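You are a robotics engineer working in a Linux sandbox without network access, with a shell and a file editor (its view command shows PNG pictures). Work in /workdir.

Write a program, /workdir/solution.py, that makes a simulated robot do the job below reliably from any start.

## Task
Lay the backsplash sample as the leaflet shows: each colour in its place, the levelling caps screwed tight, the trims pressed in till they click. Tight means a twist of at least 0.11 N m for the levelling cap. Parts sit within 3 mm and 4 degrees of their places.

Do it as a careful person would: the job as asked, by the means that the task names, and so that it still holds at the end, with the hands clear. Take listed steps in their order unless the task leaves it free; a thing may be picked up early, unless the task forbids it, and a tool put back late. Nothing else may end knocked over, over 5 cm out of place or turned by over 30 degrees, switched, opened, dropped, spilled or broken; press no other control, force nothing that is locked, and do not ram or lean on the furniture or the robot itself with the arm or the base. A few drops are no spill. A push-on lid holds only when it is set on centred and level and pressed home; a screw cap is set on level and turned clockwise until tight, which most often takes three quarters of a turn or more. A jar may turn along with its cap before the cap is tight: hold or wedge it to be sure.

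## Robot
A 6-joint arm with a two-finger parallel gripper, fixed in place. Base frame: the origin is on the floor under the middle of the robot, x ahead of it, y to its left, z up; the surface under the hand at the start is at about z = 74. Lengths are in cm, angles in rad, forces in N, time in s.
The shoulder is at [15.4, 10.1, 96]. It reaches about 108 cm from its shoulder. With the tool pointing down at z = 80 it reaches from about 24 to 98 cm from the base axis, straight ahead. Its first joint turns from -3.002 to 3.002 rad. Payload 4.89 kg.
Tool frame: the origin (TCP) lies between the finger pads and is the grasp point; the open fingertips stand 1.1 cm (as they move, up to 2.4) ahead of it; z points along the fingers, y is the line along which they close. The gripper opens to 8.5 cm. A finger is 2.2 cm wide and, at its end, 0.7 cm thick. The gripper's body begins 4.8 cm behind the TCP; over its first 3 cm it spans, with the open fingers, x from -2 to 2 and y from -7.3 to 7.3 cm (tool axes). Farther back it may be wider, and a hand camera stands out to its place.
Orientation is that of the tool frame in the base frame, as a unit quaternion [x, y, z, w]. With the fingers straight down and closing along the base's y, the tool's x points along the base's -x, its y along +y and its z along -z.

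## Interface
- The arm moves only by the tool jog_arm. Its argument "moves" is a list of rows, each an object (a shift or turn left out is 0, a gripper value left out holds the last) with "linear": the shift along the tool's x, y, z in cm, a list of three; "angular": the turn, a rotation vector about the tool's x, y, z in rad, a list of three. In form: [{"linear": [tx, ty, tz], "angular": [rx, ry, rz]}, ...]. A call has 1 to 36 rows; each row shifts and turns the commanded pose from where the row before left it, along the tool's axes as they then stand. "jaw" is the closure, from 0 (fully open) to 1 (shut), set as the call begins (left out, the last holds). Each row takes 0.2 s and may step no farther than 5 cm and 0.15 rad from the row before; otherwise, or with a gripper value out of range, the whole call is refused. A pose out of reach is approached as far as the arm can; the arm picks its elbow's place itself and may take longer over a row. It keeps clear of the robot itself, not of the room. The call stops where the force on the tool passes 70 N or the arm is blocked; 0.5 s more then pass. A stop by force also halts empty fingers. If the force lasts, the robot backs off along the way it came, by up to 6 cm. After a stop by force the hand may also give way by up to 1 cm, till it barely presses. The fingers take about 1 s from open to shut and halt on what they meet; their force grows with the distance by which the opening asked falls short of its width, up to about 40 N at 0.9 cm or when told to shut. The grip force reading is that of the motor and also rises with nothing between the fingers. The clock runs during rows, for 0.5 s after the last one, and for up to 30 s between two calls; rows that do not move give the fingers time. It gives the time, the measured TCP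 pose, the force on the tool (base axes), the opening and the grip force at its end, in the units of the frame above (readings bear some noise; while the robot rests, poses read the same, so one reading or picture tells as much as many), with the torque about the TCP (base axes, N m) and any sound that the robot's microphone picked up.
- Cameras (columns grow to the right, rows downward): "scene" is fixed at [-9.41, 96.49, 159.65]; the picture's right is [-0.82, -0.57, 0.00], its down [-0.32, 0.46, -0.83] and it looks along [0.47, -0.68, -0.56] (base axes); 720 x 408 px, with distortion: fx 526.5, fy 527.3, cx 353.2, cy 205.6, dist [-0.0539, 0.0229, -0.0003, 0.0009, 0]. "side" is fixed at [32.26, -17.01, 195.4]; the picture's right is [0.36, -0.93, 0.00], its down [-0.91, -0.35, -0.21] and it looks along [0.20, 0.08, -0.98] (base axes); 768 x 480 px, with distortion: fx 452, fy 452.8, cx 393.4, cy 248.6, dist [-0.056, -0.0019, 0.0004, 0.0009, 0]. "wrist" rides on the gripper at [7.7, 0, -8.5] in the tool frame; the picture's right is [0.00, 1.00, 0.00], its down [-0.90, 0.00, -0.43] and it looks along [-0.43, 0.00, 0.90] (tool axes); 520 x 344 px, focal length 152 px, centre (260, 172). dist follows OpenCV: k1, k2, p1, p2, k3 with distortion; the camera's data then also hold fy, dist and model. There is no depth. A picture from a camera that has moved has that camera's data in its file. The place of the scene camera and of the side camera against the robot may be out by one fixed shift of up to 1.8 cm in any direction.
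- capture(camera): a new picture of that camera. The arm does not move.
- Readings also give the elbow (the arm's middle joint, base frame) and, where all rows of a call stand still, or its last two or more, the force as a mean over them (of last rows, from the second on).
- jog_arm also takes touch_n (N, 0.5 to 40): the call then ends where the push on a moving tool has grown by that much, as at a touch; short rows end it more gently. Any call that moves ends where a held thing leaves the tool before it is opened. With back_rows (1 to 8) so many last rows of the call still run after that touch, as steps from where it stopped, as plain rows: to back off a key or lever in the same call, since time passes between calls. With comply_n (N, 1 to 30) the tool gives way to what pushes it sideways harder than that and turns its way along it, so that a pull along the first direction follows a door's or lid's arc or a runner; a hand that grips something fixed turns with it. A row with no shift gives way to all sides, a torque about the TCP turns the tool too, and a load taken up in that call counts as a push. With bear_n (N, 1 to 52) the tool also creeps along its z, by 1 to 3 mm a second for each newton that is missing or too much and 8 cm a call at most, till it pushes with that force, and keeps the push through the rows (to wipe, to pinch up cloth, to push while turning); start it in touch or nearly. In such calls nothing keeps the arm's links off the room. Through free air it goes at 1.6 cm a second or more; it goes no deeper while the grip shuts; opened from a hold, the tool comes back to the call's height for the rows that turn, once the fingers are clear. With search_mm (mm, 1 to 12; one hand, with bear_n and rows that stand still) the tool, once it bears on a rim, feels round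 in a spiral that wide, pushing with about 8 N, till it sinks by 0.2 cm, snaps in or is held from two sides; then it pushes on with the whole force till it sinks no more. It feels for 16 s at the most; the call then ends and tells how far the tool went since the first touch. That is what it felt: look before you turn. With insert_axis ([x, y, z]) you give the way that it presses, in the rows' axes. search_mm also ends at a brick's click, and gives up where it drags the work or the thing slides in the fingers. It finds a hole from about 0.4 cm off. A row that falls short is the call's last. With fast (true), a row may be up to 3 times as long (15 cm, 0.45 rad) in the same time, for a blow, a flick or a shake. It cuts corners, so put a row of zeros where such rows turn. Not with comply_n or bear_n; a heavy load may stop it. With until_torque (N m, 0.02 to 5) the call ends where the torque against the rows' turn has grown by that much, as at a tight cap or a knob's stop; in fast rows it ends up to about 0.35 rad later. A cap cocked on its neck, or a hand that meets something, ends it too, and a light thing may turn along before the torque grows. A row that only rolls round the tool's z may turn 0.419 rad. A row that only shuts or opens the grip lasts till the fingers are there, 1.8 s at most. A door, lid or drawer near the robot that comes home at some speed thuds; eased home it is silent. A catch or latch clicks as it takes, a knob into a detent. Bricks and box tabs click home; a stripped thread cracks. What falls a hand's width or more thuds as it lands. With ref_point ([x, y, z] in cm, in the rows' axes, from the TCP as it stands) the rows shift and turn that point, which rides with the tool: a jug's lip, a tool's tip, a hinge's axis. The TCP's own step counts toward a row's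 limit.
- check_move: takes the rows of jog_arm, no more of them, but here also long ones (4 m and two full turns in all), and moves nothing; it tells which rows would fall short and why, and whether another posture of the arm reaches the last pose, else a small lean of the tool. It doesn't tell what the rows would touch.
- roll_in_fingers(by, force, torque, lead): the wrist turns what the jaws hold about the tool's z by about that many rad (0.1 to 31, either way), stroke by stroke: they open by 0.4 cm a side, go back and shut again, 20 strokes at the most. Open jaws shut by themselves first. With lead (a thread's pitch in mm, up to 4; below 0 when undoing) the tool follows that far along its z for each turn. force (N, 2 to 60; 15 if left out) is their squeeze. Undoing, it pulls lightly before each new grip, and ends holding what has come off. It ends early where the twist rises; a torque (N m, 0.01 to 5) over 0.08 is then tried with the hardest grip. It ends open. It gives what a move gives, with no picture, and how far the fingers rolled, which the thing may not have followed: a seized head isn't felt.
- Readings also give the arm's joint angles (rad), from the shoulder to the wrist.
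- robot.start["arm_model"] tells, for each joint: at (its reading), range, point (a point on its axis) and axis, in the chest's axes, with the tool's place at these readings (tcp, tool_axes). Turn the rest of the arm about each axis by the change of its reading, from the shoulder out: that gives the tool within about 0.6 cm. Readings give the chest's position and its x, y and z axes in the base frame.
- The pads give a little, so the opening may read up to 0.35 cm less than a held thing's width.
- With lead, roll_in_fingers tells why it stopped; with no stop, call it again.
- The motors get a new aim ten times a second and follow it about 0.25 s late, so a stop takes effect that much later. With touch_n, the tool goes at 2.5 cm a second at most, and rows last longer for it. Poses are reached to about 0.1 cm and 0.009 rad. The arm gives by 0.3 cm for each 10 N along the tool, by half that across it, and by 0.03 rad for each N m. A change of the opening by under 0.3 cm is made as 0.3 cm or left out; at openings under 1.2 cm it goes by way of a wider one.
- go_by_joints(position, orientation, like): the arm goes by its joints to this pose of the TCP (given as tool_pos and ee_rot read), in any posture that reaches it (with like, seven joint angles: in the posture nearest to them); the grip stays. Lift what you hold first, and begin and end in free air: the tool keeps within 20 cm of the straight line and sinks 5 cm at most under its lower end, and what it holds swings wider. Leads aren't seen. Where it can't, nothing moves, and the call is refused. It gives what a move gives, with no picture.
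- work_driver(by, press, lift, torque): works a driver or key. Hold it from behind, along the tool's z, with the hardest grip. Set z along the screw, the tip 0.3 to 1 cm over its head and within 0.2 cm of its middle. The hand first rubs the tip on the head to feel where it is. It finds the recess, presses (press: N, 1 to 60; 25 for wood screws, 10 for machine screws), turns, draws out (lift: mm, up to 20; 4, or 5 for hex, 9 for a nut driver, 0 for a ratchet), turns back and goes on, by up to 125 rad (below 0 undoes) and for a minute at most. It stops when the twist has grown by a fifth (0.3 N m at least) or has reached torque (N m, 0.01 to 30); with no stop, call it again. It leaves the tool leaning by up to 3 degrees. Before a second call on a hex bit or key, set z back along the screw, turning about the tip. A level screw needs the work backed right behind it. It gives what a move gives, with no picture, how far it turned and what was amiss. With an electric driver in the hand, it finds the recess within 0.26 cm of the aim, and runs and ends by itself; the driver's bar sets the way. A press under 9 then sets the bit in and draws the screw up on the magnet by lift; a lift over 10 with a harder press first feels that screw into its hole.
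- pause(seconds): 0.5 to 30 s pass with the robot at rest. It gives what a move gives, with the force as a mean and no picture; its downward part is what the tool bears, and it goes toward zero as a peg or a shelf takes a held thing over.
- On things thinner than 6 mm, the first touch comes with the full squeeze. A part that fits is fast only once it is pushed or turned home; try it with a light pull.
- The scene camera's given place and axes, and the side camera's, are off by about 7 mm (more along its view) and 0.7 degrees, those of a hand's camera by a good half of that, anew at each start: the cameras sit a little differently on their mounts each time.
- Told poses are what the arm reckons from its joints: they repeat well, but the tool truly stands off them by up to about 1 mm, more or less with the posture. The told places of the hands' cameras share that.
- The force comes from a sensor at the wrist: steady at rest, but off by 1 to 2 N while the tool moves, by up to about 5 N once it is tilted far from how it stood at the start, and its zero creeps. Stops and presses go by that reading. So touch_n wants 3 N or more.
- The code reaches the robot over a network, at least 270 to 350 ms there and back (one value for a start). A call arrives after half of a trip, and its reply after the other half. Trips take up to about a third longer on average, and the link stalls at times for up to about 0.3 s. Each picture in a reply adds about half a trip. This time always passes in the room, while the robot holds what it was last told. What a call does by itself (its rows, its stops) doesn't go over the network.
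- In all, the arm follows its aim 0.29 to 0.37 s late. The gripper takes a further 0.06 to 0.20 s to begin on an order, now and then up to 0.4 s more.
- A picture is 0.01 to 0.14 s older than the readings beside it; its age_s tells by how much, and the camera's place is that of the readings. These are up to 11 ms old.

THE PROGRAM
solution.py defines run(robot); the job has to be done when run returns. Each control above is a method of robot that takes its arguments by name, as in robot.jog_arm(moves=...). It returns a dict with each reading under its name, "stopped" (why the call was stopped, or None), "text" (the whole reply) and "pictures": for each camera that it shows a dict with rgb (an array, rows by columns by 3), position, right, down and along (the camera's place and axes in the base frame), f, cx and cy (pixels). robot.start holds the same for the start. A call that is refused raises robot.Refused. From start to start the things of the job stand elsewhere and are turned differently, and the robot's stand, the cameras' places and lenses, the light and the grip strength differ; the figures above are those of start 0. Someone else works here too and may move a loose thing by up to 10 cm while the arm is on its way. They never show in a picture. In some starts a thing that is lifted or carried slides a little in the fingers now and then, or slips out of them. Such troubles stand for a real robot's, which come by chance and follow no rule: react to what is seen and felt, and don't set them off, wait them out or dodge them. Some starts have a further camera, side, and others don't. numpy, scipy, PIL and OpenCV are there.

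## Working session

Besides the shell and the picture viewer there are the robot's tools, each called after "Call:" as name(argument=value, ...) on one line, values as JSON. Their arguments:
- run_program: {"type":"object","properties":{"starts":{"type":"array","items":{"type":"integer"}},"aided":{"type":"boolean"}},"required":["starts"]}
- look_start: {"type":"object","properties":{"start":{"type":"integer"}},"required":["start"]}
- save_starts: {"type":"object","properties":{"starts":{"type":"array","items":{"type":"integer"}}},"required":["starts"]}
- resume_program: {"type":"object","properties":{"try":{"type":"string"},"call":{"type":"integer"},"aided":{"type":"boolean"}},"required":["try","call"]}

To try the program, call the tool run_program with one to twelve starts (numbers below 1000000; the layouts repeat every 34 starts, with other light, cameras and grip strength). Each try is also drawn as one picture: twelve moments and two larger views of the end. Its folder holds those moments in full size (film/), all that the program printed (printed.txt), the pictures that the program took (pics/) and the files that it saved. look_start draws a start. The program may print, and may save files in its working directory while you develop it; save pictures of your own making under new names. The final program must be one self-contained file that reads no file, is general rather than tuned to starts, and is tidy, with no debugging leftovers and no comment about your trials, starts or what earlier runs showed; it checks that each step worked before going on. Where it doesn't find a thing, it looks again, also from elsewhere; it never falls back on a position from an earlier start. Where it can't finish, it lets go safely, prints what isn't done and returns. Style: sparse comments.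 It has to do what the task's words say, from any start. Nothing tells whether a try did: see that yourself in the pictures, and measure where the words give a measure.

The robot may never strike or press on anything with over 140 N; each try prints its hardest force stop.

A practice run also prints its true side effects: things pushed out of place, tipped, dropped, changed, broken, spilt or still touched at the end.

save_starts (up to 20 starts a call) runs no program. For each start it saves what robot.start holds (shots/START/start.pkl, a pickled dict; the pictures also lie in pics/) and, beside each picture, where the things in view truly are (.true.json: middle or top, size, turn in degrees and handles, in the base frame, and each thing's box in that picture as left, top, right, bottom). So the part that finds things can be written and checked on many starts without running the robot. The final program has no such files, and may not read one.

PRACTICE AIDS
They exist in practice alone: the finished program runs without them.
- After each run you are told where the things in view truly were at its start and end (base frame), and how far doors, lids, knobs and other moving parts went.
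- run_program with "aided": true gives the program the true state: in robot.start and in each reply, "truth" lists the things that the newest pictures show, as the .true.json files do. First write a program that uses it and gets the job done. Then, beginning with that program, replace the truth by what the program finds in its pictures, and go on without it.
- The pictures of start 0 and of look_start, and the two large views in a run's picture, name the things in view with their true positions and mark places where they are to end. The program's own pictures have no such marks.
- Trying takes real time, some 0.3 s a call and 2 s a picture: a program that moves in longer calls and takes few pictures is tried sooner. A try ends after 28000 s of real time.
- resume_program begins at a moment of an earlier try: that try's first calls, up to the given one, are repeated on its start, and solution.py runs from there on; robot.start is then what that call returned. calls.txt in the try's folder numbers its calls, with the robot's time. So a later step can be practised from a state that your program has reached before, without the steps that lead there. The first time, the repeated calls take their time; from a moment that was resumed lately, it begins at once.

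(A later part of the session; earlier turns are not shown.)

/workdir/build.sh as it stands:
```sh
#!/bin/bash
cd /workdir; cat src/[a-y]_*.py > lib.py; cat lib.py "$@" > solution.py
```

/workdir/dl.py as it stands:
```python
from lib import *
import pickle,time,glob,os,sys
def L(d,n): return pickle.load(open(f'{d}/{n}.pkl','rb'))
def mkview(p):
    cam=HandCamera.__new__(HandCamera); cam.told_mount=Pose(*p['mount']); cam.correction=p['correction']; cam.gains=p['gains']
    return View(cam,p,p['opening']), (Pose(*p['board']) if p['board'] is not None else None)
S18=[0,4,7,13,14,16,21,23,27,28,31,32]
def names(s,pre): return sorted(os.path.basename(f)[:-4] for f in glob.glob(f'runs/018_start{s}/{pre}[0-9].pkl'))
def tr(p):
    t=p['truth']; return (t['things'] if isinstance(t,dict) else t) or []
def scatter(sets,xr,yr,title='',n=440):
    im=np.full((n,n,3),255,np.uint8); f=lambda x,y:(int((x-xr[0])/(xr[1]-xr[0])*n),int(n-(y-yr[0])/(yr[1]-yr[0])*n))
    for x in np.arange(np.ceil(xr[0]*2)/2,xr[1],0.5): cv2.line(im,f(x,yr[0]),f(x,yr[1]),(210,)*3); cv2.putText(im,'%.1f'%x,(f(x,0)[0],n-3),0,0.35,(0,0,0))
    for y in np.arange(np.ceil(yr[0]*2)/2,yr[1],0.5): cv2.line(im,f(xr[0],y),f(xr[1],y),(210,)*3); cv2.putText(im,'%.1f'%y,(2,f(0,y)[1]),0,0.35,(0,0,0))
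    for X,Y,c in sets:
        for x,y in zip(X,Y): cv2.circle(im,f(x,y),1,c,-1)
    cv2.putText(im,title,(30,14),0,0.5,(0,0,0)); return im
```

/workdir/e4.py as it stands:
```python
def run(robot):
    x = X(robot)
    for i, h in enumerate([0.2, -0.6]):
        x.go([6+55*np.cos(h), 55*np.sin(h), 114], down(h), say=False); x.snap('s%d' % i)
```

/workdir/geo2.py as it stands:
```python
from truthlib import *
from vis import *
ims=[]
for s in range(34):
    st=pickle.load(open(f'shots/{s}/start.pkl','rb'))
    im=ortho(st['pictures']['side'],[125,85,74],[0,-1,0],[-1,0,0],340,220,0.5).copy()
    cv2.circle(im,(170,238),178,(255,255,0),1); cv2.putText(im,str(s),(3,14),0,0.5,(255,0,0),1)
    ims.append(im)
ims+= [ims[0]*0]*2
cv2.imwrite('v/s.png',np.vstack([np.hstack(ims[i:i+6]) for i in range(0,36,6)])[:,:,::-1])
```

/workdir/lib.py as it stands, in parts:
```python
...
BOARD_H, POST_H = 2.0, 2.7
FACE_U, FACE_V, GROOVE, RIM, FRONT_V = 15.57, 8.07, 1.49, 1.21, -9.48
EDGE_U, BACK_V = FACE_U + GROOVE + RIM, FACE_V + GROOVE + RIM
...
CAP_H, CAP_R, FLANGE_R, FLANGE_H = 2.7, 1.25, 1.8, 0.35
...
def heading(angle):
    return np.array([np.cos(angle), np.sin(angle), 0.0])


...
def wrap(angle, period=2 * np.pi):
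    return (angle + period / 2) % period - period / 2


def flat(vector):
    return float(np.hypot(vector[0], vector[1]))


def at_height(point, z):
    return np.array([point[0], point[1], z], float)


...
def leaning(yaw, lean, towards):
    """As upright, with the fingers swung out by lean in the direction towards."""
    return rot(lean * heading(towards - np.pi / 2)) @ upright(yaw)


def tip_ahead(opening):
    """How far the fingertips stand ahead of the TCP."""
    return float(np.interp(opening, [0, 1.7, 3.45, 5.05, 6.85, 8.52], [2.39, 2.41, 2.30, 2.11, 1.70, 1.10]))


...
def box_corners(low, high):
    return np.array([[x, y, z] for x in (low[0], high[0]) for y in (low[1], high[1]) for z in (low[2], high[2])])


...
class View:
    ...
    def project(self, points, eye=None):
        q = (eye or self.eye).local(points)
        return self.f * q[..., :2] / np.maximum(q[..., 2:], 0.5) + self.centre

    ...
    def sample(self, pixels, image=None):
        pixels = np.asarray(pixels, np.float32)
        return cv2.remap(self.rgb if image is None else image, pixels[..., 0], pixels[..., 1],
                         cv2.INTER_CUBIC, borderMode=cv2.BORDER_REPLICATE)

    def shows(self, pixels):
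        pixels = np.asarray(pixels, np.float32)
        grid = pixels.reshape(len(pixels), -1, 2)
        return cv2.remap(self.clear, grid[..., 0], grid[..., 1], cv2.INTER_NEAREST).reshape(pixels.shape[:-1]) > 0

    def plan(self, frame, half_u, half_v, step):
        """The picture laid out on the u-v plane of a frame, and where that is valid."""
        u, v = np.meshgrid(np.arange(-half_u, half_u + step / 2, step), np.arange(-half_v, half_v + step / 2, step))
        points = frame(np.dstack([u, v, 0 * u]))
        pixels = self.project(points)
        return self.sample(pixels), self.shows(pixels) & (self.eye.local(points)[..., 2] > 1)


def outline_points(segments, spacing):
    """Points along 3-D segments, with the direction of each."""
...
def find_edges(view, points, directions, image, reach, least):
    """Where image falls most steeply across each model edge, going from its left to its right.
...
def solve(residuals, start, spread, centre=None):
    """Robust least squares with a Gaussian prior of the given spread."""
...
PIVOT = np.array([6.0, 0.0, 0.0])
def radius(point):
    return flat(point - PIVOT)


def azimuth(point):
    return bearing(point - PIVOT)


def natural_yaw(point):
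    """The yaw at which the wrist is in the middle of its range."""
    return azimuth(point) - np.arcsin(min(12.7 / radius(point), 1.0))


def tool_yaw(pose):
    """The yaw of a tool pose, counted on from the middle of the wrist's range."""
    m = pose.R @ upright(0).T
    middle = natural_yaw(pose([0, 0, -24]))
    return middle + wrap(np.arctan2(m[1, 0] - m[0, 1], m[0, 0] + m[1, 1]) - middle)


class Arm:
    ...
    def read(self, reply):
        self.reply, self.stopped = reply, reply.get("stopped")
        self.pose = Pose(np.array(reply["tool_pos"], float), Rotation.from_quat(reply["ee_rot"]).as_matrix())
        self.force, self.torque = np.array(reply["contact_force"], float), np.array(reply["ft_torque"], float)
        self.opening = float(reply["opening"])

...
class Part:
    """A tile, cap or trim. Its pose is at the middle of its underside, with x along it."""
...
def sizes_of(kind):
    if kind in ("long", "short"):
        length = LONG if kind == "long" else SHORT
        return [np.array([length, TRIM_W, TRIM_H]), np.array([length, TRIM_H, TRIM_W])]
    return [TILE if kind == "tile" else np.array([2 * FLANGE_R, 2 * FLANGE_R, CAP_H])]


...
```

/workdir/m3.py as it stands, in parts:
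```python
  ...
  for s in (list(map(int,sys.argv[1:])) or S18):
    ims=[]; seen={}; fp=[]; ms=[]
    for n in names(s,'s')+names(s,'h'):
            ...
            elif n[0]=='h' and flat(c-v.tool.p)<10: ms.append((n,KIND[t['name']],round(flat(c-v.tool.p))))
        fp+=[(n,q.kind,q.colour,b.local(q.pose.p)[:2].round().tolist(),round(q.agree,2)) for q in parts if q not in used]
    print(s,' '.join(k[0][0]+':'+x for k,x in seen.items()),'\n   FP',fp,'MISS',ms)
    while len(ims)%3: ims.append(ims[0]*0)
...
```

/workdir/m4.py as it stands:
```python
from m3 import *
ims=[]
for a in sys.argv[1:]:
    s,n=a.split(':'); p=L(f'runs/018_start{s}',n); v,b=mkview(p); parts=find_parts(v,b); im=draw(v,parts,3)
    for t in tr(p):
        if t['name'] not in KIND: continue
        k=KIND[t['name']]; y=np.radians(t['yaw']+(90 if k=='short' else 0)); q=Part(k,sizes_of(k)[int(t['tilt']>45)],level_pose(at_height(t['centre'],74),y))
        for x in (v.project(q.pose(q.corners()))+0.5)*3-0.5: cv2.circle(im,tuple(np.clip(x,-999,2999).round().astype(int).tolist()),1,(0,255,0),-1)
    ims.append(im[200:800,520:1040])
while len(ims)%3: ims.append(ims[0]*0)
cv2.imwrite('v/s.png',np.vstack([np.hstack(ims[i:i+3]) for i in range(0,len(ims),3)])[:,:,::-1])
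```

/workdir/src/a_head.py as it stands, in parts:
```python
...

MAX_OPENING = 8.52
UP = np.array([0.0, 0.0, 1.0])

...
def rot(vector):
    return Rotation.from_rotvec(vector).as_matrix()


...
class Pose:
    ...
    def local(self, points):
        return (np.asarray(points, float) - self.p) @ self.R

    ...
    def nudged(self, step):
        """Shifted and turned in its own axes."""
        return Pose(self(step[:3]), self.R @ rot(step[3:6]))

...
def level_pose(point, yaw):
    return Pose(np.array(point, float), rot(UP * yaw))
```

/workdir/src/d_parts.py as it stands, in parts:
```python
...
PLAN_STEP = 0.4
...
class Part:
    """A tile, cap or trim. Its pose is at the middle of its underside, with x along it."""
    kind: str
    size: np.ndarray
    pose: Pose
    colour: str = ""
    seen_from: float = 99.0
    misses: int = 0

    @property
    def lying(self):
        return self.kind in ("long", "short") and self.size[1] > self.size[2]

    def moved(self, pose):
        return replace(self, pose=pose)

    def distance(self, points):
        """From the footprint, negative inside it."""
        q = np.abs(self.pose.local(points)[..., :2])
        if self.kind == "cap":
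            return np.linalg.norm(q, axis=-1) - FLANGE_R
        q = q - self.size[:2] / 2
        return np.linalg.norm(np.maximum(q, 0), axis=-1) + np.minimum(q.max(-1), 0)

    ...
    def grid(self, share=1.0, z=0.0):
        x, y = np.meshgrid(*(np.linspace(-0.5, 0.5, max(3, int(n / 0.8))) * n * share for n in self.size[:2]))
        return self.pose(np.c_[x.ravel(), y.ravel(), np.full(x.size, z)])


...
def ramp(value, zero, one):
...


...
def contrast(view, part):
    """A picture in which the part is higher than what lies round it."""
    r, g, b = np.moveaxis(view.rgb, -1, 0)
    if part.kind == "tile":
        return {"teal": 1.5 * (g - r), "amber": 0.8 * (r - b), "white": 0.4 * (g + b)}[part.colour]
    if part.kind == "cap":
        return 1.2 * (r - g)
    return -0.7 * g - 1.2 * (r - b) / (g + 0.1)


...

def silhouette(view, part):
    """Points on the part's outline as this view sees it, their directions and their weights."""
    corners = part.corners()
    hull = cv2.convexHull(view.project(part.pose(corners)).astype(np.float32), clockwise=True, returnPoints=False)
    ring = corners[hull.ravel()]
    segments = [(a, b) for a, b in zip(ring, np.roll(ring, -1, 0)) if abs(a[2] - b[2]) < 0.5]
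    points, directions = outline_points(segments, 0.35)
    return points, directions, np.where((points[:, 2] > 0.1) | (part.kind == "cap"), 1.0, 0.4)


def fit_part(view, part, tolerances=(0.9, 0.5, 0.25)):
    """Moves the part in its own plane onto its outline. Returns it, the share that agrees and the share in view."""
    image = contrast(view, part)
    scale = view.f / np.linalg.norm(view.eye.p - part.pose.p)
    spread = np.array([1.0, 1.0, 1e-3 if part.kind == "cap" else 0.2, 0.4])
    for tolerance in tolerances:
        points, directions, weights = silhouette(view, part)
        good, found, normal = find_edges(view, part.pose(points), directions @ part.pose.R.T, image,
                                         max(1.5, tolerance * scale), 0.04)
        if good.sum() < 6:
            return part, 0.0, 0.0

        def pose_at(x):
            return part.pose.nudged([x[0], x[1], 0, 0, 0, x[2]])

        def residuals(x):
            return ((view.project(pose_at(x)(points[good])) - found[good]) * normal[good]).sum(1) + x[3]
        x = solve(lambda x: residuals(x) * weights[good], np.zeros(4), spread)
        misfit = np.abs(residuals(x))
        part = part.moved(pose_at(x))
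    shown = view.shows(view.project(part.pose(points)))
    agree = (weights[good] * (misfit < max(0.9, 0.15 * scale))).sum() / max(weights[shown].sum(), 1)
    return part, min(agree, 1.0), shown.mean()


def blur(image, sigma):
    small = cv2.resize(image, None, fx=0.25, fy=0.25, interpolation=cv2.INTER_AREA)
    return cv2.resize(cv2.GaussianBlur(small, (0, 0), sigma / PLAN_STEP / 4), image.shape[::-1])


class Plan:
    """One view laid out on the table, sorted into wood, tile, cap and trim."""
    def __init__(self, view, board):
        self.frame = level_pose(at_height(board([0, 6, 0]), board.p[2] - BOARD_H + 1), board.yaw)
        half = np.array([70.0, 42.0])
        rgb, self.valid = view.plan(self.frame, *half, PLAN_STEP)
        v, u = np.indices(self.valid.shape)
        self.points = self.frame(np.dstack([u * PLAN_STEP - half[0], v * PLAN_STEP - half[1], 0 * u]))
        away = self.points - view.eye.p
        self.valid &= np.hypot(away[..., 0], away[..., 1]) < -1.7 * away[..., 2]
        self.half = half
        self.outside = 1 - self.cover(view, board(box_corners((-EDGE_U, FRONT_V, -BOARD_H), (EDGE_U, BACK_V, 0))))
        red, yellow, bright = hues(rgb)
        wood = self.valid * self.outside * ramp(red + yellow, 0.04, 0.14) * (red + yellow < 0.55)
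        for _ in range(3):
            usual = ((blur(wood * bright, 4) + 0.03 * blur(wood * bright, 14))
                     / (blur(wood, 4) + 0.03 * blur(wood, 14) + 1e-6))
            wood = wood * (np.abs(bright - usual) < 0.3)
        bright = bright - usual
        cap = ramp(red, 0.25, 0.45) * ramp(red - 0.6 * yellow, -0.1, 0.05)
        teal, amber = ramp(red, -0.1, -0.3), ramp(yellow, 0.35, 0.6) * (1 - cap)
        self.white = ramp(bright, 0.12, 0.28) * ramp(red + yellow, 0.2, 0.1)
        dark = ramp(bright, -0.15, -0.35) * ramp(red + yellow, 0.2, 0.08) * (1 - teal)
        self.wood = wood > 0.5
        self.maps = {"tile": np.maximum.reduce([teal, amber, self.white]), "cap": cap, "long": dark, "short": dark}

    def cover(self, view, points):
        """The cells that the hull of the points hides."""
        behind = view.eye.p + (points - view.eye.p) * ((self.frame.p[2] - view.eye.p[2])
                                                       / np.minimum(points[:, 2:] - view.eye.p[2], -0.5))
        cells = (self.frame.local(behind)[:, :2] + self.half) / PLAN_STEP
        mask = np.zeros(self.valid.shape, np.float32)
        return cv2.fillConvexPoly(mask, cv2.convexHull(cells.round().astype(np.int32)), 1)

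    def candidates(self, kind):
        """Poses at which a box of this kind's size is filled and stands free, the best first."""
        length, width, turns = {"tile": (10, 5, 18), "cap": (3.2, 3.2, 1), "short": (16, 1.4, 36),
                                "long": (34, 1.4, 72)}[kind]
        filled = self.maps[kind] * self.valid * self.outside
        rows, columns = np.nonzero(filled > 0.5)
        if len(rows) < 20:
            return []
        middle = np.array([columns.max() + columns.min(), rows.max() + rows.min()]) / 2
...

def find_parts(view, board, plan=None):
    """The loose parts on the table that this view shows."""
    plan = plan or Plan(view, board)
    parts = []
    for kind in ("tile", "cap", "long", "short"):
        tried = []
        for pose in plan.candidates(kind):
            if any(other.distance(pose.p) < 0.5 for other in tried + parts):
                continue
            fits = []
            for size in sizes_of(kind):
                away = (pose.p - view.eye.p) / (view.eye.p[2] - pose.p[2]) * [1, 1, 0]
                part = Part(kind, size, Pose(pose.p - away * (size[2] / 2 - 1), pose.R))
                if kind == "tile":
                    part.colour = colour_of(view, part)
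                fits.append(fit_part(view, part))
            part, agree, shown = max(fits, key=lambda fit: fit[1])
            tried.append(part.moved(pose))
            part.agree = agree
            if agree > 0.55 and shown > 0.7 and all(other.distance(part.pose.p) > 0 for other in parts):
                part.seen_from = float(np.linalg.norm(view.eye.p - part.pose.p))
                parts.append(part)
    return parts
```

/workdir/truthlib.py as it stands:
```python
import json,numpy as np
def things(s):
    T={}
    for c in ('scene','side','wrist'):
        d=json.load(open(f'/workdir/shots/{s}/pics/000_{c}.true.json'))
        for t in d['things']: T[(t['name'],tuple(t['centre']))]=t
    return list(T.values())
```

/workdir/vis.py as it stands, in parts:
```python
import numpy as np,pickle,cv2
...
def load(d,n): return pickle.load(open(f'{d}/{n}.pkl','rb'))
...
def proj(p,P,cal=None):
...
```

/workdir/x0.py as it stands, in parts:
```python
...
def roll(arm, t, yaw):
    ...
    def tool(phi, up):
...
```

```bash
cd /workdir
python3 - <<'E'
s=open('src/d_parts.py').read()
a=s.index('def silhouette'); b=s.index('def blur')
s=s[:a]+'''def silhouette(view, part):
    """Points on the part's outline as this view sees it, their directions and their weights."""
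    corners = part.corners()
    hull = cv2.convexHull(view.project(part.pose(corners)).astype(np.float32), clockwise=True, returnPoints=False)
    ring = corners[hull.ravel()]
    segments = [(a, b) for a, b in zip(ring, np.roll(ring, -1, 0)) if abs(a[2] - b[2]) < 0.5]
    points, directions = outline_points(segments, 0.3)
    return points, directions, np.where((points[:, 2] > 0.1) | (part.kind == "cap"), 1.0, 0.4)


def fit_part(view, part, spread=(1, 1, 0, 0, 0, 0.2), tolerances=(0.9, 0.5, 0.25)):
    """Moves the part onto its outline, in the directions that have a spread.

    Returns it with the share of its outline that agrees and with the number of ends that do.
    """
    image = contrast(view, part)
    scale = view.f / np.linalg.norm(view.eye.p - part.pose.p)
    spread = np.r_[spread, 0.4] * [1, 1, 1, 1, 1, part.kind != "cap", 1]
    free, start = spread > 0, part.pose
    x = np.zeros(7)

    def filled(values):
        x[free] = values
        return x
    for tolerance in tolerances:
        points, directions, weights = silhouette(view, part)
        good, found, normal = find_edges(view, part.pose(points), directions @ part.pose.R.T, image,
                                         max(1.5, tolerance * scale), 0.04)
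        if good.sum() < 6:
            return part, 0.0, 0

        def residuals(y):
            return ((view.project(start.nudged(y)(points)) - found) * normal).sum(1) + y[6]
        filled(solve(lambda y: (residuals(filled(y)) * weights)[good], x[free], spread[free]))
        part = part.moved(start.nudged(x))
    agrees = good & (np.abs(residuals(x)) < max(0.9, 0.15 * scale))
    shown = view.shows(view.project(part.pose(points))) | agrees
    ends = [np.abs(points[:, 0] - side * part.size[0] / 2) < 0.01 for side in (-1, 1)]
    return (part, weights[agrees].sum() / max(weights[shown].sum(), 0.5 * weights.sum()),
            sum(agrees[end].sum() >= max(1, 0.4 * end.sum()) for end in ends))


'''+s[b:]
s=s.replace('''        wood = self.valid * self.outside * ramp(red + yellow, 0.04, 0.14) * (red + yellow < 0.55)
''','''        self.warm = ramp(red + yellow, 0.04, 0.14) * (red + yellow < 0.7)
        wood = self.valid * self.outside * self.warm
''')
s=s.replace("self.white = ramp","white = ramp").replace("amber, self.white]","amber, white]")
s=s.replace('''        self.wood = wood > 0.5
''','')
s=s.replace('''        self.half = half
''','''        self.half = half
''')
s=s.replace('''    def candidates(self, kind):''','''    def share(self, layer, points):
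        """The mean of a layer under those of the points that are in view; None if few are."""
        cells = ((self.frame.local(points)[None, :, :2] + self.half) / PLAN_STEP).astype(np.float32)
        seen, values = (cv2.remap(image.astype(np.float32), cells[..., 0], cells[..., 1], cv2.INTER_NEAREST)
                        for image in (self.valid * self.outside, layer))
        return float(values[seen > 0].mean()) if seen.mean() > 0.4 else None

    def lies_on_wood(self, part):
        ring = np.array([[x, side * (part.size[1] / 2 + 2.8), 0] for side in (-1, 1)
                         for x in np.linspace(-0.5, 0.5, 15) * part.size[0]])
        sides = [self.share(self.warm, part.pose(half)) for half in (ring[:15], ring[15:])]
        sides = [side for side in sides if side is not None]
        return bool(sides) and np.mean(sides) > 0.4

    def candidates(self, kind):''')
a=s.index("            part, agree, shown = max(fits"); 
s=s[:a]+'''            part, agree, ends = max(fits, key=lambda fit: fit[1])
            tried.append(part.moved(pose))
            part.agree = agree
            whole = ends >= {"cap": 0, "tile": 1}.get(kind, 2)
            if (agree > 0.62 and whole and abs(board.local(part.pose.p)[0]) < 64 and plan.lies_on_wood(part)
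                    and all(other.distance(part.pose.p) > 0 for other in parts)):
                part.seen_from = float(np.linalg.norm(view.eye.p - part.pose.p))
                parts.append(part)
    return parts


def find_leaflet(plans):
    """The middle of the leaflet's lower edge, with y pointing behind it."""
    seen = sum(plan.valid.astype(np.float32) for plan in plans)
    warm = (sum(plan.valid * plan.warm for plan in plans) + 0.05) / (seen + 0.1)
    x, y = np.meshgrid(np.arange(-26, 26.1, PLAN_STEP), np.arange(-3.2, 8.1, PLAN_STEP))
    drawing = ((np.abs(x) > LEAFLET[0] / 2) | (y < 0)).astype(np.float32)
    frame, half, best = plans[0].frame, plans[0].half, (-1.0, None)
    for yaw in np.radians(np.arange(-20, 20.1, 2)):
        turned = level_pose(frame([-45, 0, -1]), frame.yaw).p
        window = Pose(frame([0, 20, -1]), frame.R @ rot(UP * yaw))
        u, v = np.meshgrid(np.arange(-48, 48, PLAN_STEP), np.arange(-16, 20, PLAN_STEP))
        cells = ((frame.local(window(np.dstack([u, v, 0 * u])))[..., :2] + half) / PLAN_STEP).astype(np.float32)
        patch = cv2.remap(warm.astype(np.float32), cells[..., 0], cells[..., 1], cv2.INTER_LINEAR, borderValue=0.5)
        _, score, _, (column, row) = cv2.minMaxLoc(cv2.matchTemplate(patch, drawing, cv2.TM_CCOEFF_NORMED))
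        if score > best[0]:
            best = (score, Pose(window([u[row, column] + 26, v[row, column] + 3.2, 0]), window.R))
    return best
'''
s=s.replace("        turned = level_pose(frame([-45, 0, -1]), frame.yaw).p\n","")
open('src/d_parts.py','w').write(s)
s=open('src/a_head.py').read()
s=s.replace("\nMAX_OPENING","LEAFLET = np.array([42.0, 19.5, 26.5])\n\nMAX_OPENING")
open('src/a_head.py','w').write(s)
s=open('m3.py').read()
s=s.replace("ims=[]; seen={}","PL=[]; ims=[]; seen={}").replace("nv+=1;","nv+=1; PL+=[pl]*(n[0]=='s');")
s=s.replace("    print(s,' '.join","    sc,lf=find_leaflet(PL); print(s,'leaflet %.2f'%sc,b.local(lf.p).round(1),round(np.degrees(lf.yaw-b.yaw)),' '.join").replace("round(q.agree,2)","'%.2f'%q.agree")
open('m3.py','w').write(s)
E
./build.sh; python3 m3.py; python3 - <<'E'
import pickle,numpy as np
print({tuple(np.round(pickle.load(open(f'/workdir/shots/{k}/start.pkl','rb'))['chest position'],0)) for k in range(34)})
E
```

```text
0 leaflet 0.87 [-1.5 21.9 -2. ] 2 t:tt t:www t:aa t:www t:aaa t:tt t:aaaaaa t:ttt t:wwww c:xxxxx c:xxxxxx c: c:xxxxx l:x s:LxLx s:Lxxxx 
   FP [] MISS [('h1', 'short', 0), ('h1', 'short', 8), ('h3', 'short', 8), ('h3', 'short', 0), ('h4', 'cap', 0), ('h5', 'long', 0)]
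4 leaflet 0.86 [ 0.4 20.  -2. ] 4 t:ttttt t:wwwwww t:aaaa t:ww t:aaa t:tttt t:aaaaaa t:ttt t:ww c:xxxxxx c:xxxxx c:xxxxx c:xxx l:xx s:LLL s:LLLL 
   FP [] MISS [('h1', 'short', 0), ('h2', 'short', 9), ('h5', 'long', 0)]
7 leaflet 0.82 [-3.6 19.8 -2. ] -4 t:tttttt t:wwwww t:aaa t:www t:aaaaa t:ttttt t:aaaaaa t:ttttt t:www c:xxx c:xxxx c:xx c:xx l:xx s:LL s:LLL 
   FP [] MISS [('h1', 'short', 0), ('h5', 'long', 0)]
13 leaflet 0.80 [-10.6  18.8  -2. ] 2 t:tttt t:wwwww t:aaaaaa t:ww t:aaa t:ttttt t:aaaaaa t:tt t:ww c:xxxxxx c:xxxxxx c:xxx c:xxxx l: s:LLL s:LLLL 
   FP [] MISS [('h4', 'long', 0)]
14 leaflet 0.86 [ 2.7 24.3 -2. ] -2 t:tttttt t:wwwwww t:aaaaa t:wwwwww t:aaa t:ttttt t:aaaaaa t:ttt t:www c:xxx c:xxxx c:xxxx c:xxx l:x s:L s:xxx 
   FP [] MISS [('h0', 'short', 9), ('h1', 'short', 6), ('h5', 'long', 0)]
16 leaflet 0.82 [ 1.2 19.9 -2. ] -4 t:tt t:www t:aaaaaa t:ww t:aaaa t:tt t:aaaaaa t:ttt t:www c:xxx c:xx c:xxxxxx c:xxxxx l:x s:Lxxx s:LLL 
   FP [] MISS [('h2', 'short', 0), ('h4', 'long', 0)]
21 leaflet 0.80 [-2.  25.6 -2. ] 0 t:ttt t:wwwww t:aaa t:www t:aaa t:tttt t:aaaaaa t:tt t:wwwww c:xxxxxx c:xxxx c:xxx c:xxx l:x s:xxxx s:xxx 
   FP [] MISS [('h2', 'short', 7), ('h3', 'short', 7), ('h4', 'long', 0)]
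23 leaflet 0.81 [-1.6 25.1 -2. ] 2 t:tt t:wwwwww t:aaaa t:ww t:aaa t:tttttt t:aaaaaa t:tttt t:www c:xxx c:xxx c:xxxxxx c:xxxx l:x s:LLLL s:xLxxx 
   FP [] MISS [('h3', 'short', 6), ('h5', 'long', 0)]
27 leaflet 0.88 [-1.5 21.4 -2. ] -8 t:ttt t:wwwwww t:aaa t:ww t:aaa t:tt t:aaaaaa t:ttt t:www c:xxx c:xxx c:xxxxxx c:xxx l:xx s:LL s:LLLLL 
   FP [] MISS [('h0', 'short', 9), ('h5', 'long', 0)]
28 leaflet 0.87 [ 0.5 22.4 -2. ] 2 t:tttt t:wwwwww t:aaaa t:wwwwww t:aaaa t:ttt t:aaaaaa t:ttt t:wwww c:xx c:xxx c:xxxx c:xx l:xxx s:xxx s:LL 
   FP [] MISS [('h2', 'short', 0), ('h4', 'long', 0)]
31 leaflet 0.82 [-1.6 24.  -2. ] 0 t:ttttt t:wwwww t:aaaaaa t:www t:aaa t:tttt t:aaaaaa t:ttt t:ww c:xxxx c: c:xx c:xx l:xxx s:L s:LLLLL 
   FP [] MISS [('h2', 'short', 0), ('h4', 'cap', 0), ('h4', 'long', 7), ('h5', 'cap', 7), ('h5', 'long', 0)]
32 leaflet 0.90 [-5.5 18.8 -2. ] 4 t:ttt t:www t:aaaaaa t:ww t:a t:ttt t:aaaaaa t:ttttt t:ww c:xxx c:xxxxxx c:xxx c:xxxxxx l:xx s:L s:LLL 
   FP [] MISS [('h5', 'long', 0)]
('cap', 'h') 75 rms [0.08 0.06 0.  ] max [0.2  0.13 0.  ] wrong lying 0 agree [0.94 1.  ]
('cap', 'hover') 22 rms [0.06 0.06 0.  ] max [0.16 0.12 0.  ] wrong lying 0 agree [1. 1.]
('cap', 's') 179 rms [0.13 0.13 0.  ] max [0.44 0.48 0.  ] wrong lying 0 agree [0.98 1.  ]
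('long', 's') 19 rms [0.12 0.12 0.34] max [0.18 0.22 0.73] wrong lying 0 agree [0.86 0.94]
('short', 'h') 6 rms [0.2  0.16 0.26] max [0.44 0.34 0.42] wrong lying 1 agree [0.88 0.94]
('short', 'hover') 14 rms [0.1  0.07 0.32] max [0.19 0.15 0.63] wrong lying 0 agree [0.9  0.98]
('short', 's') 77 rms [0.24 0.22 0.66] max [0.85 0.95 4.38] wrong lying 6 agree [0.77 0.98]
('tile', 'h') 135 rms [0.2  0.09 0.45] max [0.85 0.3  2.84] wrong lying 0 agree [0.71 0.9 ]
('tile', 'hover') 48 rms [0.05 0.07 0.32] max [0.14 0.19 0.71] wrong lying 0 agree [0.93 1.  ]
('tile', 's') 422 rms [0.19 0.13 0.6 ] max [1.05 0.58 8.97] wrong lying 0 agree [0.78 0.99]
0.273104943020243
{(np.float64(0.0), np.float64(-0.0), np.float64(96.0))}
```

```bash
cd /workdir && cat > m8.py <<'E'
from m3 import *
np.set_printoptions(linewidth=200,precision=2,suppress=True)
ims=[]
for s in S18:
  for n in names(s,'h'):
    p=L(f'runs/018_start{s}',n); v,b=mkview(p)
    for t in tr(p):
        if t['name']!='short trim' or flat(np.array(t['centre'])-v.tool.p)>1.5: continue
        y=np.radians(t['yaw']+90); y=tool_yaw(v.tool)+wrap(y-tool_yaw(v.tool),np.pi); q=Part('short',sizes_of('short')[int(t['tilt']>45)],level_pose(at_height(t['centre'],74),y))
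        im=contrast(v,q); row=[]
        for e in (-8,8):
            u,w=np.meshgrid(np.arange(-2,2,0.04),np.arange(-1.6,1.6,0.04)); px=v.project(q.pose(np.dstack([u,w+e,0*u+q.size[2]])[...,[1,0,2]]))
            a=np.clip(v.sample(px)*170,0,255).astype(np.uint8); c=np.clip((v.sample(px,im)+1.2)*200,0,255).astype(np.uint8); c=np.dstack([c]*3)
            for z in (a,c): z[40,::6]=(255,0,0)
            row.append(np.hstack([a,c]))
        ims.append(np.vstack(row))
ims=ims[:21]
while len(ims)%7: ims.append(ims[0]*0)
cv2.imwrite('v/s.png',np.vstack([np.pad(np.hstack(ims[i:i+7]),((0,8),(0,0),(0,0))) for i in range(0,len(ims),7)])[:,:,::-1])
E
python3 m8.py
```

```text
(no output)
```

View /workdir/v/s.png

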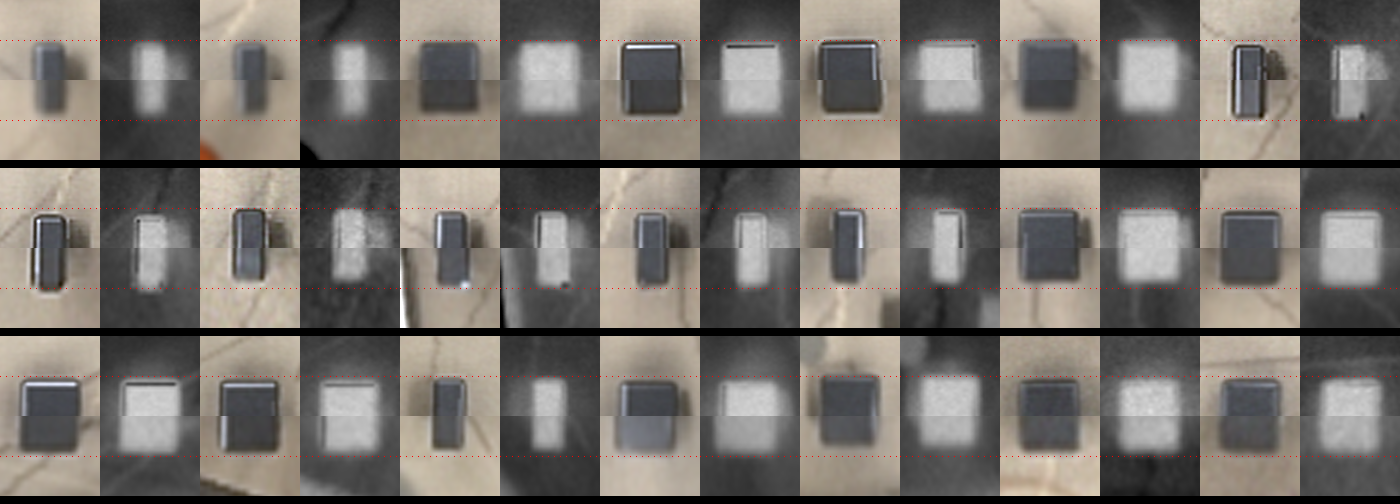

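```bash
cd /workdir && python3 - <<'E'
s=open('src/d_parts.py').read()
a=s.index('    corners = part.corners()\n    hull'); b=s.index('def fit_part')
s=s[:a]+'''    corners = part.corners()
    inset, rounding = {"cap": (0, 0), "tile": (0.08, 0.08)}.get(part.kind, (0.36, 0.28))
    corners = corners - inset * np.sign(corners - UP * part.size[2] / 2)
    hull = cv2.convexHull(view.project(part.pose(corners)).astype(np.float32), clockwise=True, returnPoints=False)
    ring = corners[hull.ravel()]
    segments = [(a, b) for a, b in zip(ring, np.roll(ring, -1, 0)) if abs(a[2] - b[2]) < 0.5]
    points, directions = outline_points(segments, 0.25)
    weights = np.where((points[:, 2] > 0.5) | (part.kind == "cap"), 1.0, 0.4)
    outwards = np.cross(points - part.pose.local(view.eye.p), directions)
    return points + rounding * outwards / np.linalg.norm(outwards, axis=1, keepdims=True), directions, weights


'''+s[b:]
s=s.replace('''    ends = [np.abs(points[:, 0] - side * part.size[0] / 2) < 0.01 for side in (-1, 1)]''','''    ends = [(np.abs(directions[:, 1]) > 0.9) & (side * points[:, 0] > 0) for side in (-1, 1)]''')
s=s.replace('''        sides = [side for side in sides if side is not None]
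        return bool(sides) and np.mean(sides) > 0.4''','''        sides = [side for side in sides if side is not None]
        return bool(sides) and np.mean(sides) > (0.2 if part.kind == "cap" else 0.4)''')
s=s.replace('''    agrees = good & (np.abs(residuals(x)) < max(0.9, 0.15 * scale))''','''    agrees = good & (np.abs(residuals(x)) < max(1.0, 0.17 * scale))''')
s=s.replace("tolerances=(0.9, 0.5, 0.25)","tolerances=(1.2, 0.7, 0.4, 0.25)")
open('src/d_parts.py','w').write(s)
E
./build.sh; python3 m3.py | sed 's/ t:[twa]*//g'
```

```text
0 leaflet 0.87 [-1.5 21.9 -2. ] 2 c:xxxxx c:xxxxxx c:x c:xxxxx l:xxx s:xxxxx s:xxxxx 
   FP [('s3', 'short', '', [-9.0, 13.0], '0.99')] MISS [('h1', 'short', 8), ('h4', 'cap', 0), ('h5', 'long', 0)]
4 leaflet 0.86 [ 0.4 20.  -2. ] 4 c:xxxxxx c:xxxxx c:xxxxx c:xxx l:x s:LLL s:LxLLL 
   FP [] MISS [('h5', 'long', 0)]
7 leaflet 0.82 [-3.6 19.8 -2. ] -4 c:xxx c:xxxx c:xx c:xx l:xx s:xLL s:LxLLLL 
   FP [] MISS [('h1', 'short', 0), ('h5', 'long', 0)]
13 leaflet 0.80 [-10.6  18.8  -2. ] 2 c:xxxxxx c:xxxxxx c:xxx c:xxxx l:x s:LLLL s:LLLLLL 
   FP [] MISS [('h4', 'long', 0)]
14 leaflet 0.86 [ 2.7 24.3 -2. ] -2 c:xxx c:xxxx c:xxxx c:xxx l:xx s:xxxxx s:xxxx 
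   FP [('s5', 'short', '', [4.0, 18.0], '0.98')] MISS [('h0', 'short', 9), ('h1', 'short', 6), ('h5', 'long', 0)]
16 leaflet 0.82 [ 1.2 19.9 -2. ] -4 c:xxx c:xx c:xxxxxx c:xxxxx l:xx s:xxx s:LxLL 
   FP [] MISS [('h4', 'long', 0)]
21 leaflet 0.80 [-2.  25.6 -2. ] 0 c:xxxxxx c:xxxx c:xxx c:xxx l:xxx s:xxxx s:Lxxxx 
   FP [] MISS [('h2', 'short', 7), ('h3', 'short', 7), ('h4', 'long', 0)]
23 leaflet 0.81 [-1.6 25.1 -2. ] 2 c:xxx c:xxx c:xxxxxx c:xxxx l:x s:xLLLLL s:xLxxxx 
   FP [('s7', 'short', '', [4.0, 19.0], '0.68')] MISS [('h3', 'short', 6), ('h5', 'long', 0)]
27 leaflet 0.88 [-1.5 21.4 -2. ] -8 c:xxx c:xxx c:xxxxxx c:xxx l:xxx s:LL s:LLLL 
   FP [('s7', 'short', '', [8.0, 15.0], '0.90')] MISS [('h5', 'long', 0)]
28 leaflet 0.87 [ 0.5 22.4 -2. ] 2 c:xx c:xxx c:xxxx c:xx l:xxx s:xLLx s:LL 
   FP [('s0', 'short', '', [8.0, 14.0], '0.92')] MISS [('h4', 'long', 0)]
31 leaflet 0.82 [-1.6 24.  -2. ] 0 c:xxxx c: c:xx c:xx l:xxxx s:LL s:LLxLL 
   FP [] MISS [('h4', 'cap', 0), ('h4', 'long', 7), ('h5', 'cap', 7), ('h5', 'long', 0)]
32 leaflet 0.90 [-5.5 18.8 -2. ] 4 c:xxx c:xxxxxx c:xxx c:xxxxxx l:xxx s:L s:LLL 
   FP [('s0', 'short', '', [14.0, 14.0], '0.98')] MISS [('h5', 'long', 0)]
('cap', 'h') 79 rms [0.08 0.06 0.  ] max [0.2  0.22 0.  ] wrong lying 0 agree [0.94 1.  ]
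('cap', 'hover') 22 rms [0.06 0.06 0.  ] max [0.16 0.12 0.  ] wrong lying 0 agree [1. 1.]
('cap', 's') 180 rms [0.12 0.13 0.  ] max [0.44 0.46 0.  ] wrong lying 0 agree [1. 1.]
('long', 'h') 2 rms [0.05 0.08 0.54] max [0.08 0.08 0.73] wrong lying 0 agree [0.95 0.96]
('long', 's') 28 rms [0.12 0.14 0.32] max [0.35 0.4  0.69] wrong lying 0 agree [0.88 0.97]
('short', 'h') 20 rms [0.14 0.12 0.49] max [0.37 0.26 1.53] wrong lying 0 agree [0.77 0.99]
('short', 'hover') 20 rms [0.11 0.08 0.52] max [0.32 0.22 1.76] wrong lying 0 agree [0.81 0.98]
('short', 's') 97 rms [0.21 0.25 0.41] max [0.7  1.21 1.28] wrong lying 10 agree [0.93 1.  ]
('tile', 'h') 144 rms [0.17 0.09 0.4 ] max [0.81 0.29 1.96] wrong lying 0 agree [0.76 0.94]
('tile', 'hover') 48 rms [0.05 0.07 0.32] max [0.16 0.19 0.71] wrong lying 0 agree [0.98 1.  ]
('tile', 's') 430 rms [0.18 0.13 0.48] max [1.01 0.52 5.2 ] wrong lying 0 agree [0.8 1. ]
0.3668786673478677
```

```bash
cd /workdir && python3 - <<'E'
s=open('src/d_parts.py').read()
s=s.replace("    return -0.7 * g - 1.2 * (r - b) / (g + 0.1)","    return -0.7 * g - 1.2 * np.abs(r - b + 0.05) / (g + 0.1)")
s=s.replace("    misses: int = 0\n","    sightings: int = 1\n")
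s=s.replace('''        self.outside = 1 - self.cover(view, board(box_corners((-EDGE_U, FRONT_V, -BOARD_H), (EDGE_U, BACK_V, 0))))
''','''        self.view, self.outside = view, np.ones(self.valid.shape, np.float32)
        self.hide(board(box_corners((-EDGE_U, FRONT_V, -BOARD_H), (EDGE_U, BACK_V, 0))))
''')
a=s.index("    def cover("); b=s.index("    def share(")
s=s[:a]+'''    def hide(self, points):
        """Leaves out the cells behind the hull of the points."""
        eye = self.view.eye.p
        behind = eye + (points - eye) * ((self.frame.p[2] - eye[2]) / np.minimum(points[:, 2:] - eye[2], -0.5))
        cells = (self.frame.local(behind)[:, :2] + self.half) / PLAN_STEP
        cv2.fillConvexPoly(self.outside, cv2.convexHull(cells.round().astype(np.int32)), 0)

'''+s[b:]
s=s.replace('''        sides = [self.share(self.warm, part.pose(half)) for half in (ring[:15], ring[15:])]
        sides = [side for side in sides if side is not None]
        return bool(sides) and np.mean(sides) > (0.2 if part.kind == "cap" else 0.4)''','''        sides = [self.share(self.warm, part.pose(half)) for half in (ring[:15], ring[15:])]
        return part.kind == "cap" or np.mean([0.5 if side is None else side for side in sides]) > 0.4''')
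s=s.replace('''def find_parts(view, board, plan=None):
    """The loose parts on the table that this view shows."""
    plan = plan or Plan(view, board)
    parts = []''','''def find_parts(plan):
    """The loose parts on the table that a view shows."""
    view, parts = plan.view, []''')
s=s.replace("abs(board.local(part.pose.p)[0]) < 64","abs(plan.frame.local(part.pose.p)[0]) < 64")
s=s.replace("            part.agree = agree\n","")
s=s.replace('''        v, u = np.indices(self.valid.shape)
        self.points = self.frame(np.dstack([u * PLAN_STEP - half[0], v * PLAN_STEP - half[1], 0 * u]))
        away = self.points - view.eye.p
''','''        v, u = np.indices(self.valid.shape)
        away = self.frame(np.dstack([u * PLAN_STEP - half[0], v * PLAN_STEP - half[1], 0 * u])) - view.eye.p
''')
open('src/d_parts.py','w').write(s)
E
cat > src/e_room.py <<'E'


# ---------------------------------------------------------------- room to move

SHOULDER_Z, ARM_LENGTH = 96.0, 80.3
FINGER_POINTS = 24
LEAFLET_SLOPE = np.tan(np.radians(30))


def wrist_joints(pose):
    """The places of the wrist's last two bends, and how far the arm is stretched to them."""
    wrist, z = pose([0, 0, -24.2]), pose.R[:, 2]
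    yaw = natural_yaw(wrist)
    link = (z @ heading(yaw)) * UP - z[2] * heading(yaw)
    bend = wrist - 10 * link / np.linalg.norm(link)
    stretch = np.hypot((bend - PIVOT) @ heading(yaw), bend[2] - SHOULDER_Z)
    return np.array([wrist, bend, bend - 12.7 * heading(yaw + np.pi / 2)]), stretch


def reachable(pose):
    turn = tool_yaw(pose) - natural_yaw(pose([0, 0, -24.2]))
    return wrist_joints(pose)[1] < ARM_LENGTH and radius(pose.p) > 27 and abs(turn) < 2.85


def hand_balls(pose, opening):
    """Centres and radii of balls that outline the hand; the first are points on the fingers."""
    half, tip = opening / 2, tip_ahead(opening)
    balls = [(x, side * (half + out), tip - up, 0) for side in (-1, 1) for x in (-1.1, 0, 1.1)
             for out, up in ((0, 0), (0.6, 0), (1.33, 0.62), (1.33, 2.2))]
    balls += [ball for side in (-1, 1) for ball in ((0, side * (half + 1.4), tip - 5.4, 2), (0, side * 5.2, -6.8, 2.2))]
    balls = np.array(balls + [(7.7, 0, -9.5, 2.8), (0, 0, -9, 4.2), (0, 0, -16, 4.5)])
    return np.vstack([pose(balls[:, :3]), wrist_joints(pose)[0]]), np.r_[balls[:, 3], 6, 6, 6]


class Room:
    """What stands on the table: the board, the leaflet and the parts."""

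    def __init__(self, board):
        self.board, self.table_z = board, board.p[2] - BOARD_H
        self.slab = Part("board", np.array([2 * EDGE_U, BACK_V - FRONT_V, BOARD_H]),
                         Pose(board([0, (BACK_V + FRONT_V) / 2, -BOARD_H]), board.R))
        self.leaflet = None
        self.loose, self.laid = [], []

    def leaflet_corners(self):
        width, depth, height = LEAFLET
        return self.leaflet([[x, y, z] for x in (-width / 2 - 0.5, width / 2 + 0.5)
                             for y, z in ((0, 0), (depth, 0), (height * LEAFLET_SLOPE, height))])

    def from_leaflet(self, points):
        if self.leaflet is None:
            return np.full(len(points), 99.0)
        x, y, z = self.leaflet.local(points).T
        return np.maximum.reduce([np.abs(x) - LEAFLET[0] / 2, (z * LEAFLET_SLOPE - y) * 0.87,
                                  y - LEAFLET[1], z - LEAFLET[2]]) - 0.5

    def from_things(self, points, skip=None):
        gaps = [np.maximum(part.distance(points), points[:, 2] - part.pose.p[2] - part.size[2] + 0.5)
                for part in self.loose + self.laid + [self.slab] if part is not skip]
        return np.minimum(np.min(gaps, axis=0), self.from_leaflet(points))

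    def clearance(self, pose, opening, skip=None):
        centres, radii = hand_balls(pose, opening)
        over_table = (centres[:, 2] - radii - self.table_z)[FINGER_POINTS:]
        return min((self.from_things(centres, skip) - radii).min(), over_table.min())

    def on_table(self, point):
        u, v, _ = self.board.local(point)
        return abs(u) < 50 and -22 < v < 32

    def free_spot(self, part, away_from=None):
        """A place in easy reach with room all round the part, turned as it is."""
        spots = [self.board([u, v, -BOARD_H]) for u in range(-48, 49, 3) for v in range(-21, 19, 3)]
        spots = [p for p in spots if 40 < radius(p) < 84 and (away_from is None or flat(p - away_from) > 24)]
        outline = part.grid() - part.pose.p

        def cost(p):
            return flat(p - part.pose.p) - 30 * min(self.from_things(outline + p, part).min(), 4.0)
        return min(spots, key=cost)

    def note(self, plan):
        """Updates the loose parts from a view. Returns those that it shows."""
        if self.leaflet is not None:
            plan.hide(self.leaflet_corners())
        shown = []
        for new in find_parts(plan):
            if new.kind == "short" and any(old.kind == "long" and np.median(old.distance(new.grid())) < 0.3
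                                           for old in self.loose):
                continue
            old = next((old for old in self.loose if old.kind == new.kind and old not in shown
                        and flat(old.pose.p - new.pose.p) < 2.0), None)
            if old is None:
                self.loose.append(new)
            else:
                old.sightings += 1
                if new.colour != "white":
                    old.colour = new.colour
                if new.seen_from < max(1.1 * old.seen_from, 32) or flat(old.pose.p - new.pose.p) > 1:
                    old.pose, old.size, old.seen_from = new.pose, new.size, new.seen_from
            shown.append(old or new)
        for old in [old for old in self.loose if old not in shown and old.pose.p[2] < self.table_z + 1]:
            near = np.linalg.norm(old.pose.p - plan.view.eye.p) < 36
            bare = near and (plan.share(plan.warm, old.grid(0.5)) or 0) > 0.85
            if bare or any(np.median(new.distance(old.grid(0.5))) < 0.2 for new in shown):
                self.loose.remove(old)
        return shown


@dataclass
class Grasp:
    pose: Pose
    opening: float
    lean: float
    clearance: float
    cost: float


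def grip_width(part):
    return 2 * CAP_R if part.kind == "cap" else part.size[1]


def plan_grasp(room, part, offsets=None, yaws=None):
    """The best way to take a part between the fingers, or None where it is out of reach."""
    tip_height = {"tile": 0.4, "cap": 0.9}.get(part.kind, 0.3 if part.lying else 1.65)
    if offsets is None:
        offsets = {"tile": (0, -1.2, 1.2, -2.4, 2.4), "cap": (0,), "long": (0, -2, 2)}.get(part.kind, (0, 1.5, -2, -4))
    if yaws is None:
        yaws = part.pose.yaw + np.arange(0, 2 * np.pi, np.pi / 8 if part.kind == "cap" else np.pi)
    out, width, grasps = azimuth(part.pose.p), grip_width(part), []
    for lean in (0,) if part.kind == "tile" else (0, 0.1, 0.2, 0.3, 0.4):
        for yaw in yaws:
            roll = abs(lean * np.sin(yaw - out))
            if roll > (0.08 if part.kind == "cap" else 0.21):
                continue
            R = leaning(yaw, lean, out)
            for offset in offsets:
                tips = part.pose.p + offset * heading(yaw) + UP * (tip_height + roll * width / 2 + 0.6 * lean)
                pose = Pose(tips - R[:, 2] * tip_ahead(width), R)
                if not (reachable(pose) and reachable(Pose(pose.p + 6 * UP, R))):
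                    continue
                for spare in (2.0, 1.3, 0.8):
                    clearance = room.clearance(pose, width + spare, part)
                    cost = (0.25 * abs(offset - offsets[0]) + 0.25 / spare + 0.1 * abs(wrap(yaw - out)) + 8 * lean
                            - 4 * min(clearance, 0.2) - min(clearance, 1.0 if part.kind == "cap" else 0.6))
                    grasps.append(Grasp(pose, width + spare, lean, clearance, cost))
        if any(grasp.clearance > 0.2 for grasp in grasps):
            break
    return min(grasps, key=lambda grasp: grasp.cost, default=None)


def plan_drag(room, part):
    """How to slide a part by a fingertip on its top to where it can be gripped: (tool pose, shift)."""
    outline, options = part.grid(), []
    tightest = min(room.from_things(outline, part).min() - 0.1, 0.6)
    for angle in np.arange(24) * np.pi / 12:
        squeeze = 0.0
        for length in np.arange(1.5, 30, 1.5):
            shift = length * heading(angle)
            squeeze = max(squeeze, tightest - room.from_things(outline + shift, part).min())
            if squeeze > 2.5 or room.slab.distance(outline + shift).min() < min(tightest, 0.2):
                break
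            end = part.pose.p + shift
            if length > 2 and radius(end) < 87 and (room.on_table(end) or radius(end) < radius(part.pose.p)):
                options.append((length + 25 * squeeze, shift))
    index = room.loose.index(part)
    try:
        for _, shift in sorted(options, key=lambda option: option[0]):
            room.loose[index] = part.moved(Pose(part.pose.p + shift, part.pose.R))
            grasp = plan_grasp(room, room.loose[index])
            if grasp and grasp.clearance > 0.45 and not grasp.lean:
                break
        else:
            return None
    finally:
        room.loose[index] = part
    top, out, best = part.pose(UP * part.size[2]), azimuth(part.pose.p), (0.0, None)
    for lean in (0, 0.25, 0.4, 0.55, 0.7, 0.8):
        for turn in (0, 1.57, -1.57, 2.3, -2.3, -2.8):
            R = leaning(out + turn, lean, out)
            corners = box_corners((-1.08, -0.6, tip_ahead(0)), (1.08, 0.6, tip_ahead(0))) @ R.T
            pose = Pose(top - corners[corners[:, 2] < corners[:, 2].min() + 0.1].mean(0), R)
            if reachable(pose) and reachable(Pose(pose.p + 6 * UP, R)):
                gap = min(room.clearance(Pose(pose.p + k * shift, R), 0, part) for k in (0, 0.33, 0.67, 1))
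                best = max(best, (min(gap, 1.5) - lean - 0.05 * abs(turn) + 2, pose), key=lambda item: item[0])
    return best[1] and (best[1], shift)
E
./build.sh
cat > m9.py <<'E'
from dl import *
from truthlib import things
KIND={'backsplash tile':'tile','levelling cap':'cap','long trim':'long','short trim':'short'}
LF={0:(-1.5,21.9,2),4:(.4,20,4),7:(-3.6,19.8,-4),13:(-10.6,18.8,2),14:(2.7,24.3,-2),16:(1.2,19.9,-4),21:(-2,25.6,0),23:(-1.6,25.1,2),27:(-1.5,21.4,-8),28:(.5,22.4,2),31:(-1.6,24,0),32:(-5.5,18.8,4)}
for s in range(34):
    T=things(s); b=[t for t in T if 'board' in t['name']][0]; y=np.radians(b['yaw'])
    if heading(y+np.pi/2)@np.array(b['centre'])<0: y+=np.pi
    B=level_pose(at_height(b['centre'],76),y); B=level_pose(B([0,-.65,0]),y); room=Room(B)
    if s in LF: room.leaflet=level_pose(B([*LF[s][:2],-2]),y+np.radians(LF[s][2]))
    for t in T:
        if t['name'] in KIND:
            k=KIND[t['name']]; room.loose.append(Part(k,sizes_of(k)[int(t['tilt']>45)],level_pose(at_height(t['centre'],74),np.radians(t['yaw']+90*(k=='short')))))
    o=[]; t0=time.time()
    for k in ('tile','cap','long','short'):
        for p in sorted([p for p in room.loose if p.kind==k],key=lambda p:radius(p.pose.p)):
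            g=plan_grasp(room,p,(-6.5,) if p.lying else None)
            if g is None or (g.clearance<0.15 and k=='tile'):
                d=plan_drag(room,p); 
                if d is None: o.append(k+' NODRAG')
                else: o.append('%s r%.0f drag%.0f l%.2f c%.1f sq%.1f'%(k[0],radius(p.pose.p),flat(d[1]),np.arccos(-d[0].R[2,2]),room.clearance(d[0],0,p),min(room.from_things(p.grid()+a*d[1],p).min() for a in np.linspace(0,1,9))))
            elif g.lean or g.clearance<0.3: o.append('%s%s r%.0f lean%.1f c%.2f'%(k,'L'*int(p.lying),radius(p.pose.p),g.lean,g.clearance))
            room.loose.remove(p)
    print(s,len(T),'%.1fs'%(time.time()-t0),' | '.join(o))
E
python3 m9.py
```

```text
Traceback (most recent call last):
  File "/workdir/m9.py", line 6, in <module>
    T=things(s); b=[t for t in T if 'board' in t['name']][0]; y=np.radians(b['yaw'])
                   ~~~~~~~~~~~~~~~~~~~~~~~~~~~~~~~~~~~~~~^^^
IndexError: list index out of range
```

```bash
cd /workdir && python3 - <<'E'
from truthlib import things
print([s for s in range(34) if not any('board' in t['name'] for t in things(s))])
print([(s,[ (t['centre'],t['yaw'],t['size']) for t in things(s) if 'board' in t['name']]) for s in (1,2,3,4)])
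E
grep -n "board" geo2.py e4.py | head; cat runs/018_start*/log.txt | grep -E '^\[' | cut -c1-60
```

```text
[0, 1, 2, 3, 4, 5, 6, 7, 8, 9, 10, 11, 12, 13, 14, 15, 16, 17, 18, 19, 20, 21, 22, 23, 24, 25, 26, 27, 28, 29, 30, 31, 32, 33]
[(1, []), (2, []), (3, []), (4, [])]
[62.62, -10.0, 76.02] -1.5712443641807117 0.8918669131238447
[62.51, 20.02, 75.97] -1.5713374168943806 0.8666666666666667
[58.36, -37.26, 76.0] -2.3591627690707933 0.8194317140238313
[44.22, 44.33, 75.99] -0.7850634239304967 0.8043478260869565
[62.63, 9.91, 76.0] -1.5696063367622974 0.836976320582878 [0
[72.6, 15.05, 76.0] -1.5739321249299876 0.8340929808568824 [
[62.67, 10.03, 76.03] -1.5687688619574396 0.8536812674743709
[62.6, 19.97, 75.97] -1.5706912303436216 0.8238993710691824 
[62.57, 14.93, 75.95] -1.573598449327757 0.8543778801843318 
[62.65, 9.98, 76.02] -1.5695626851051194 0.8439201451905626 
[72.6, 19.95, 75.97] -1.57077281432177 0.8865058087578195 [0
[67.62, 25.01, 75.98] -1.5708209608845858 0.8251618871415356
```

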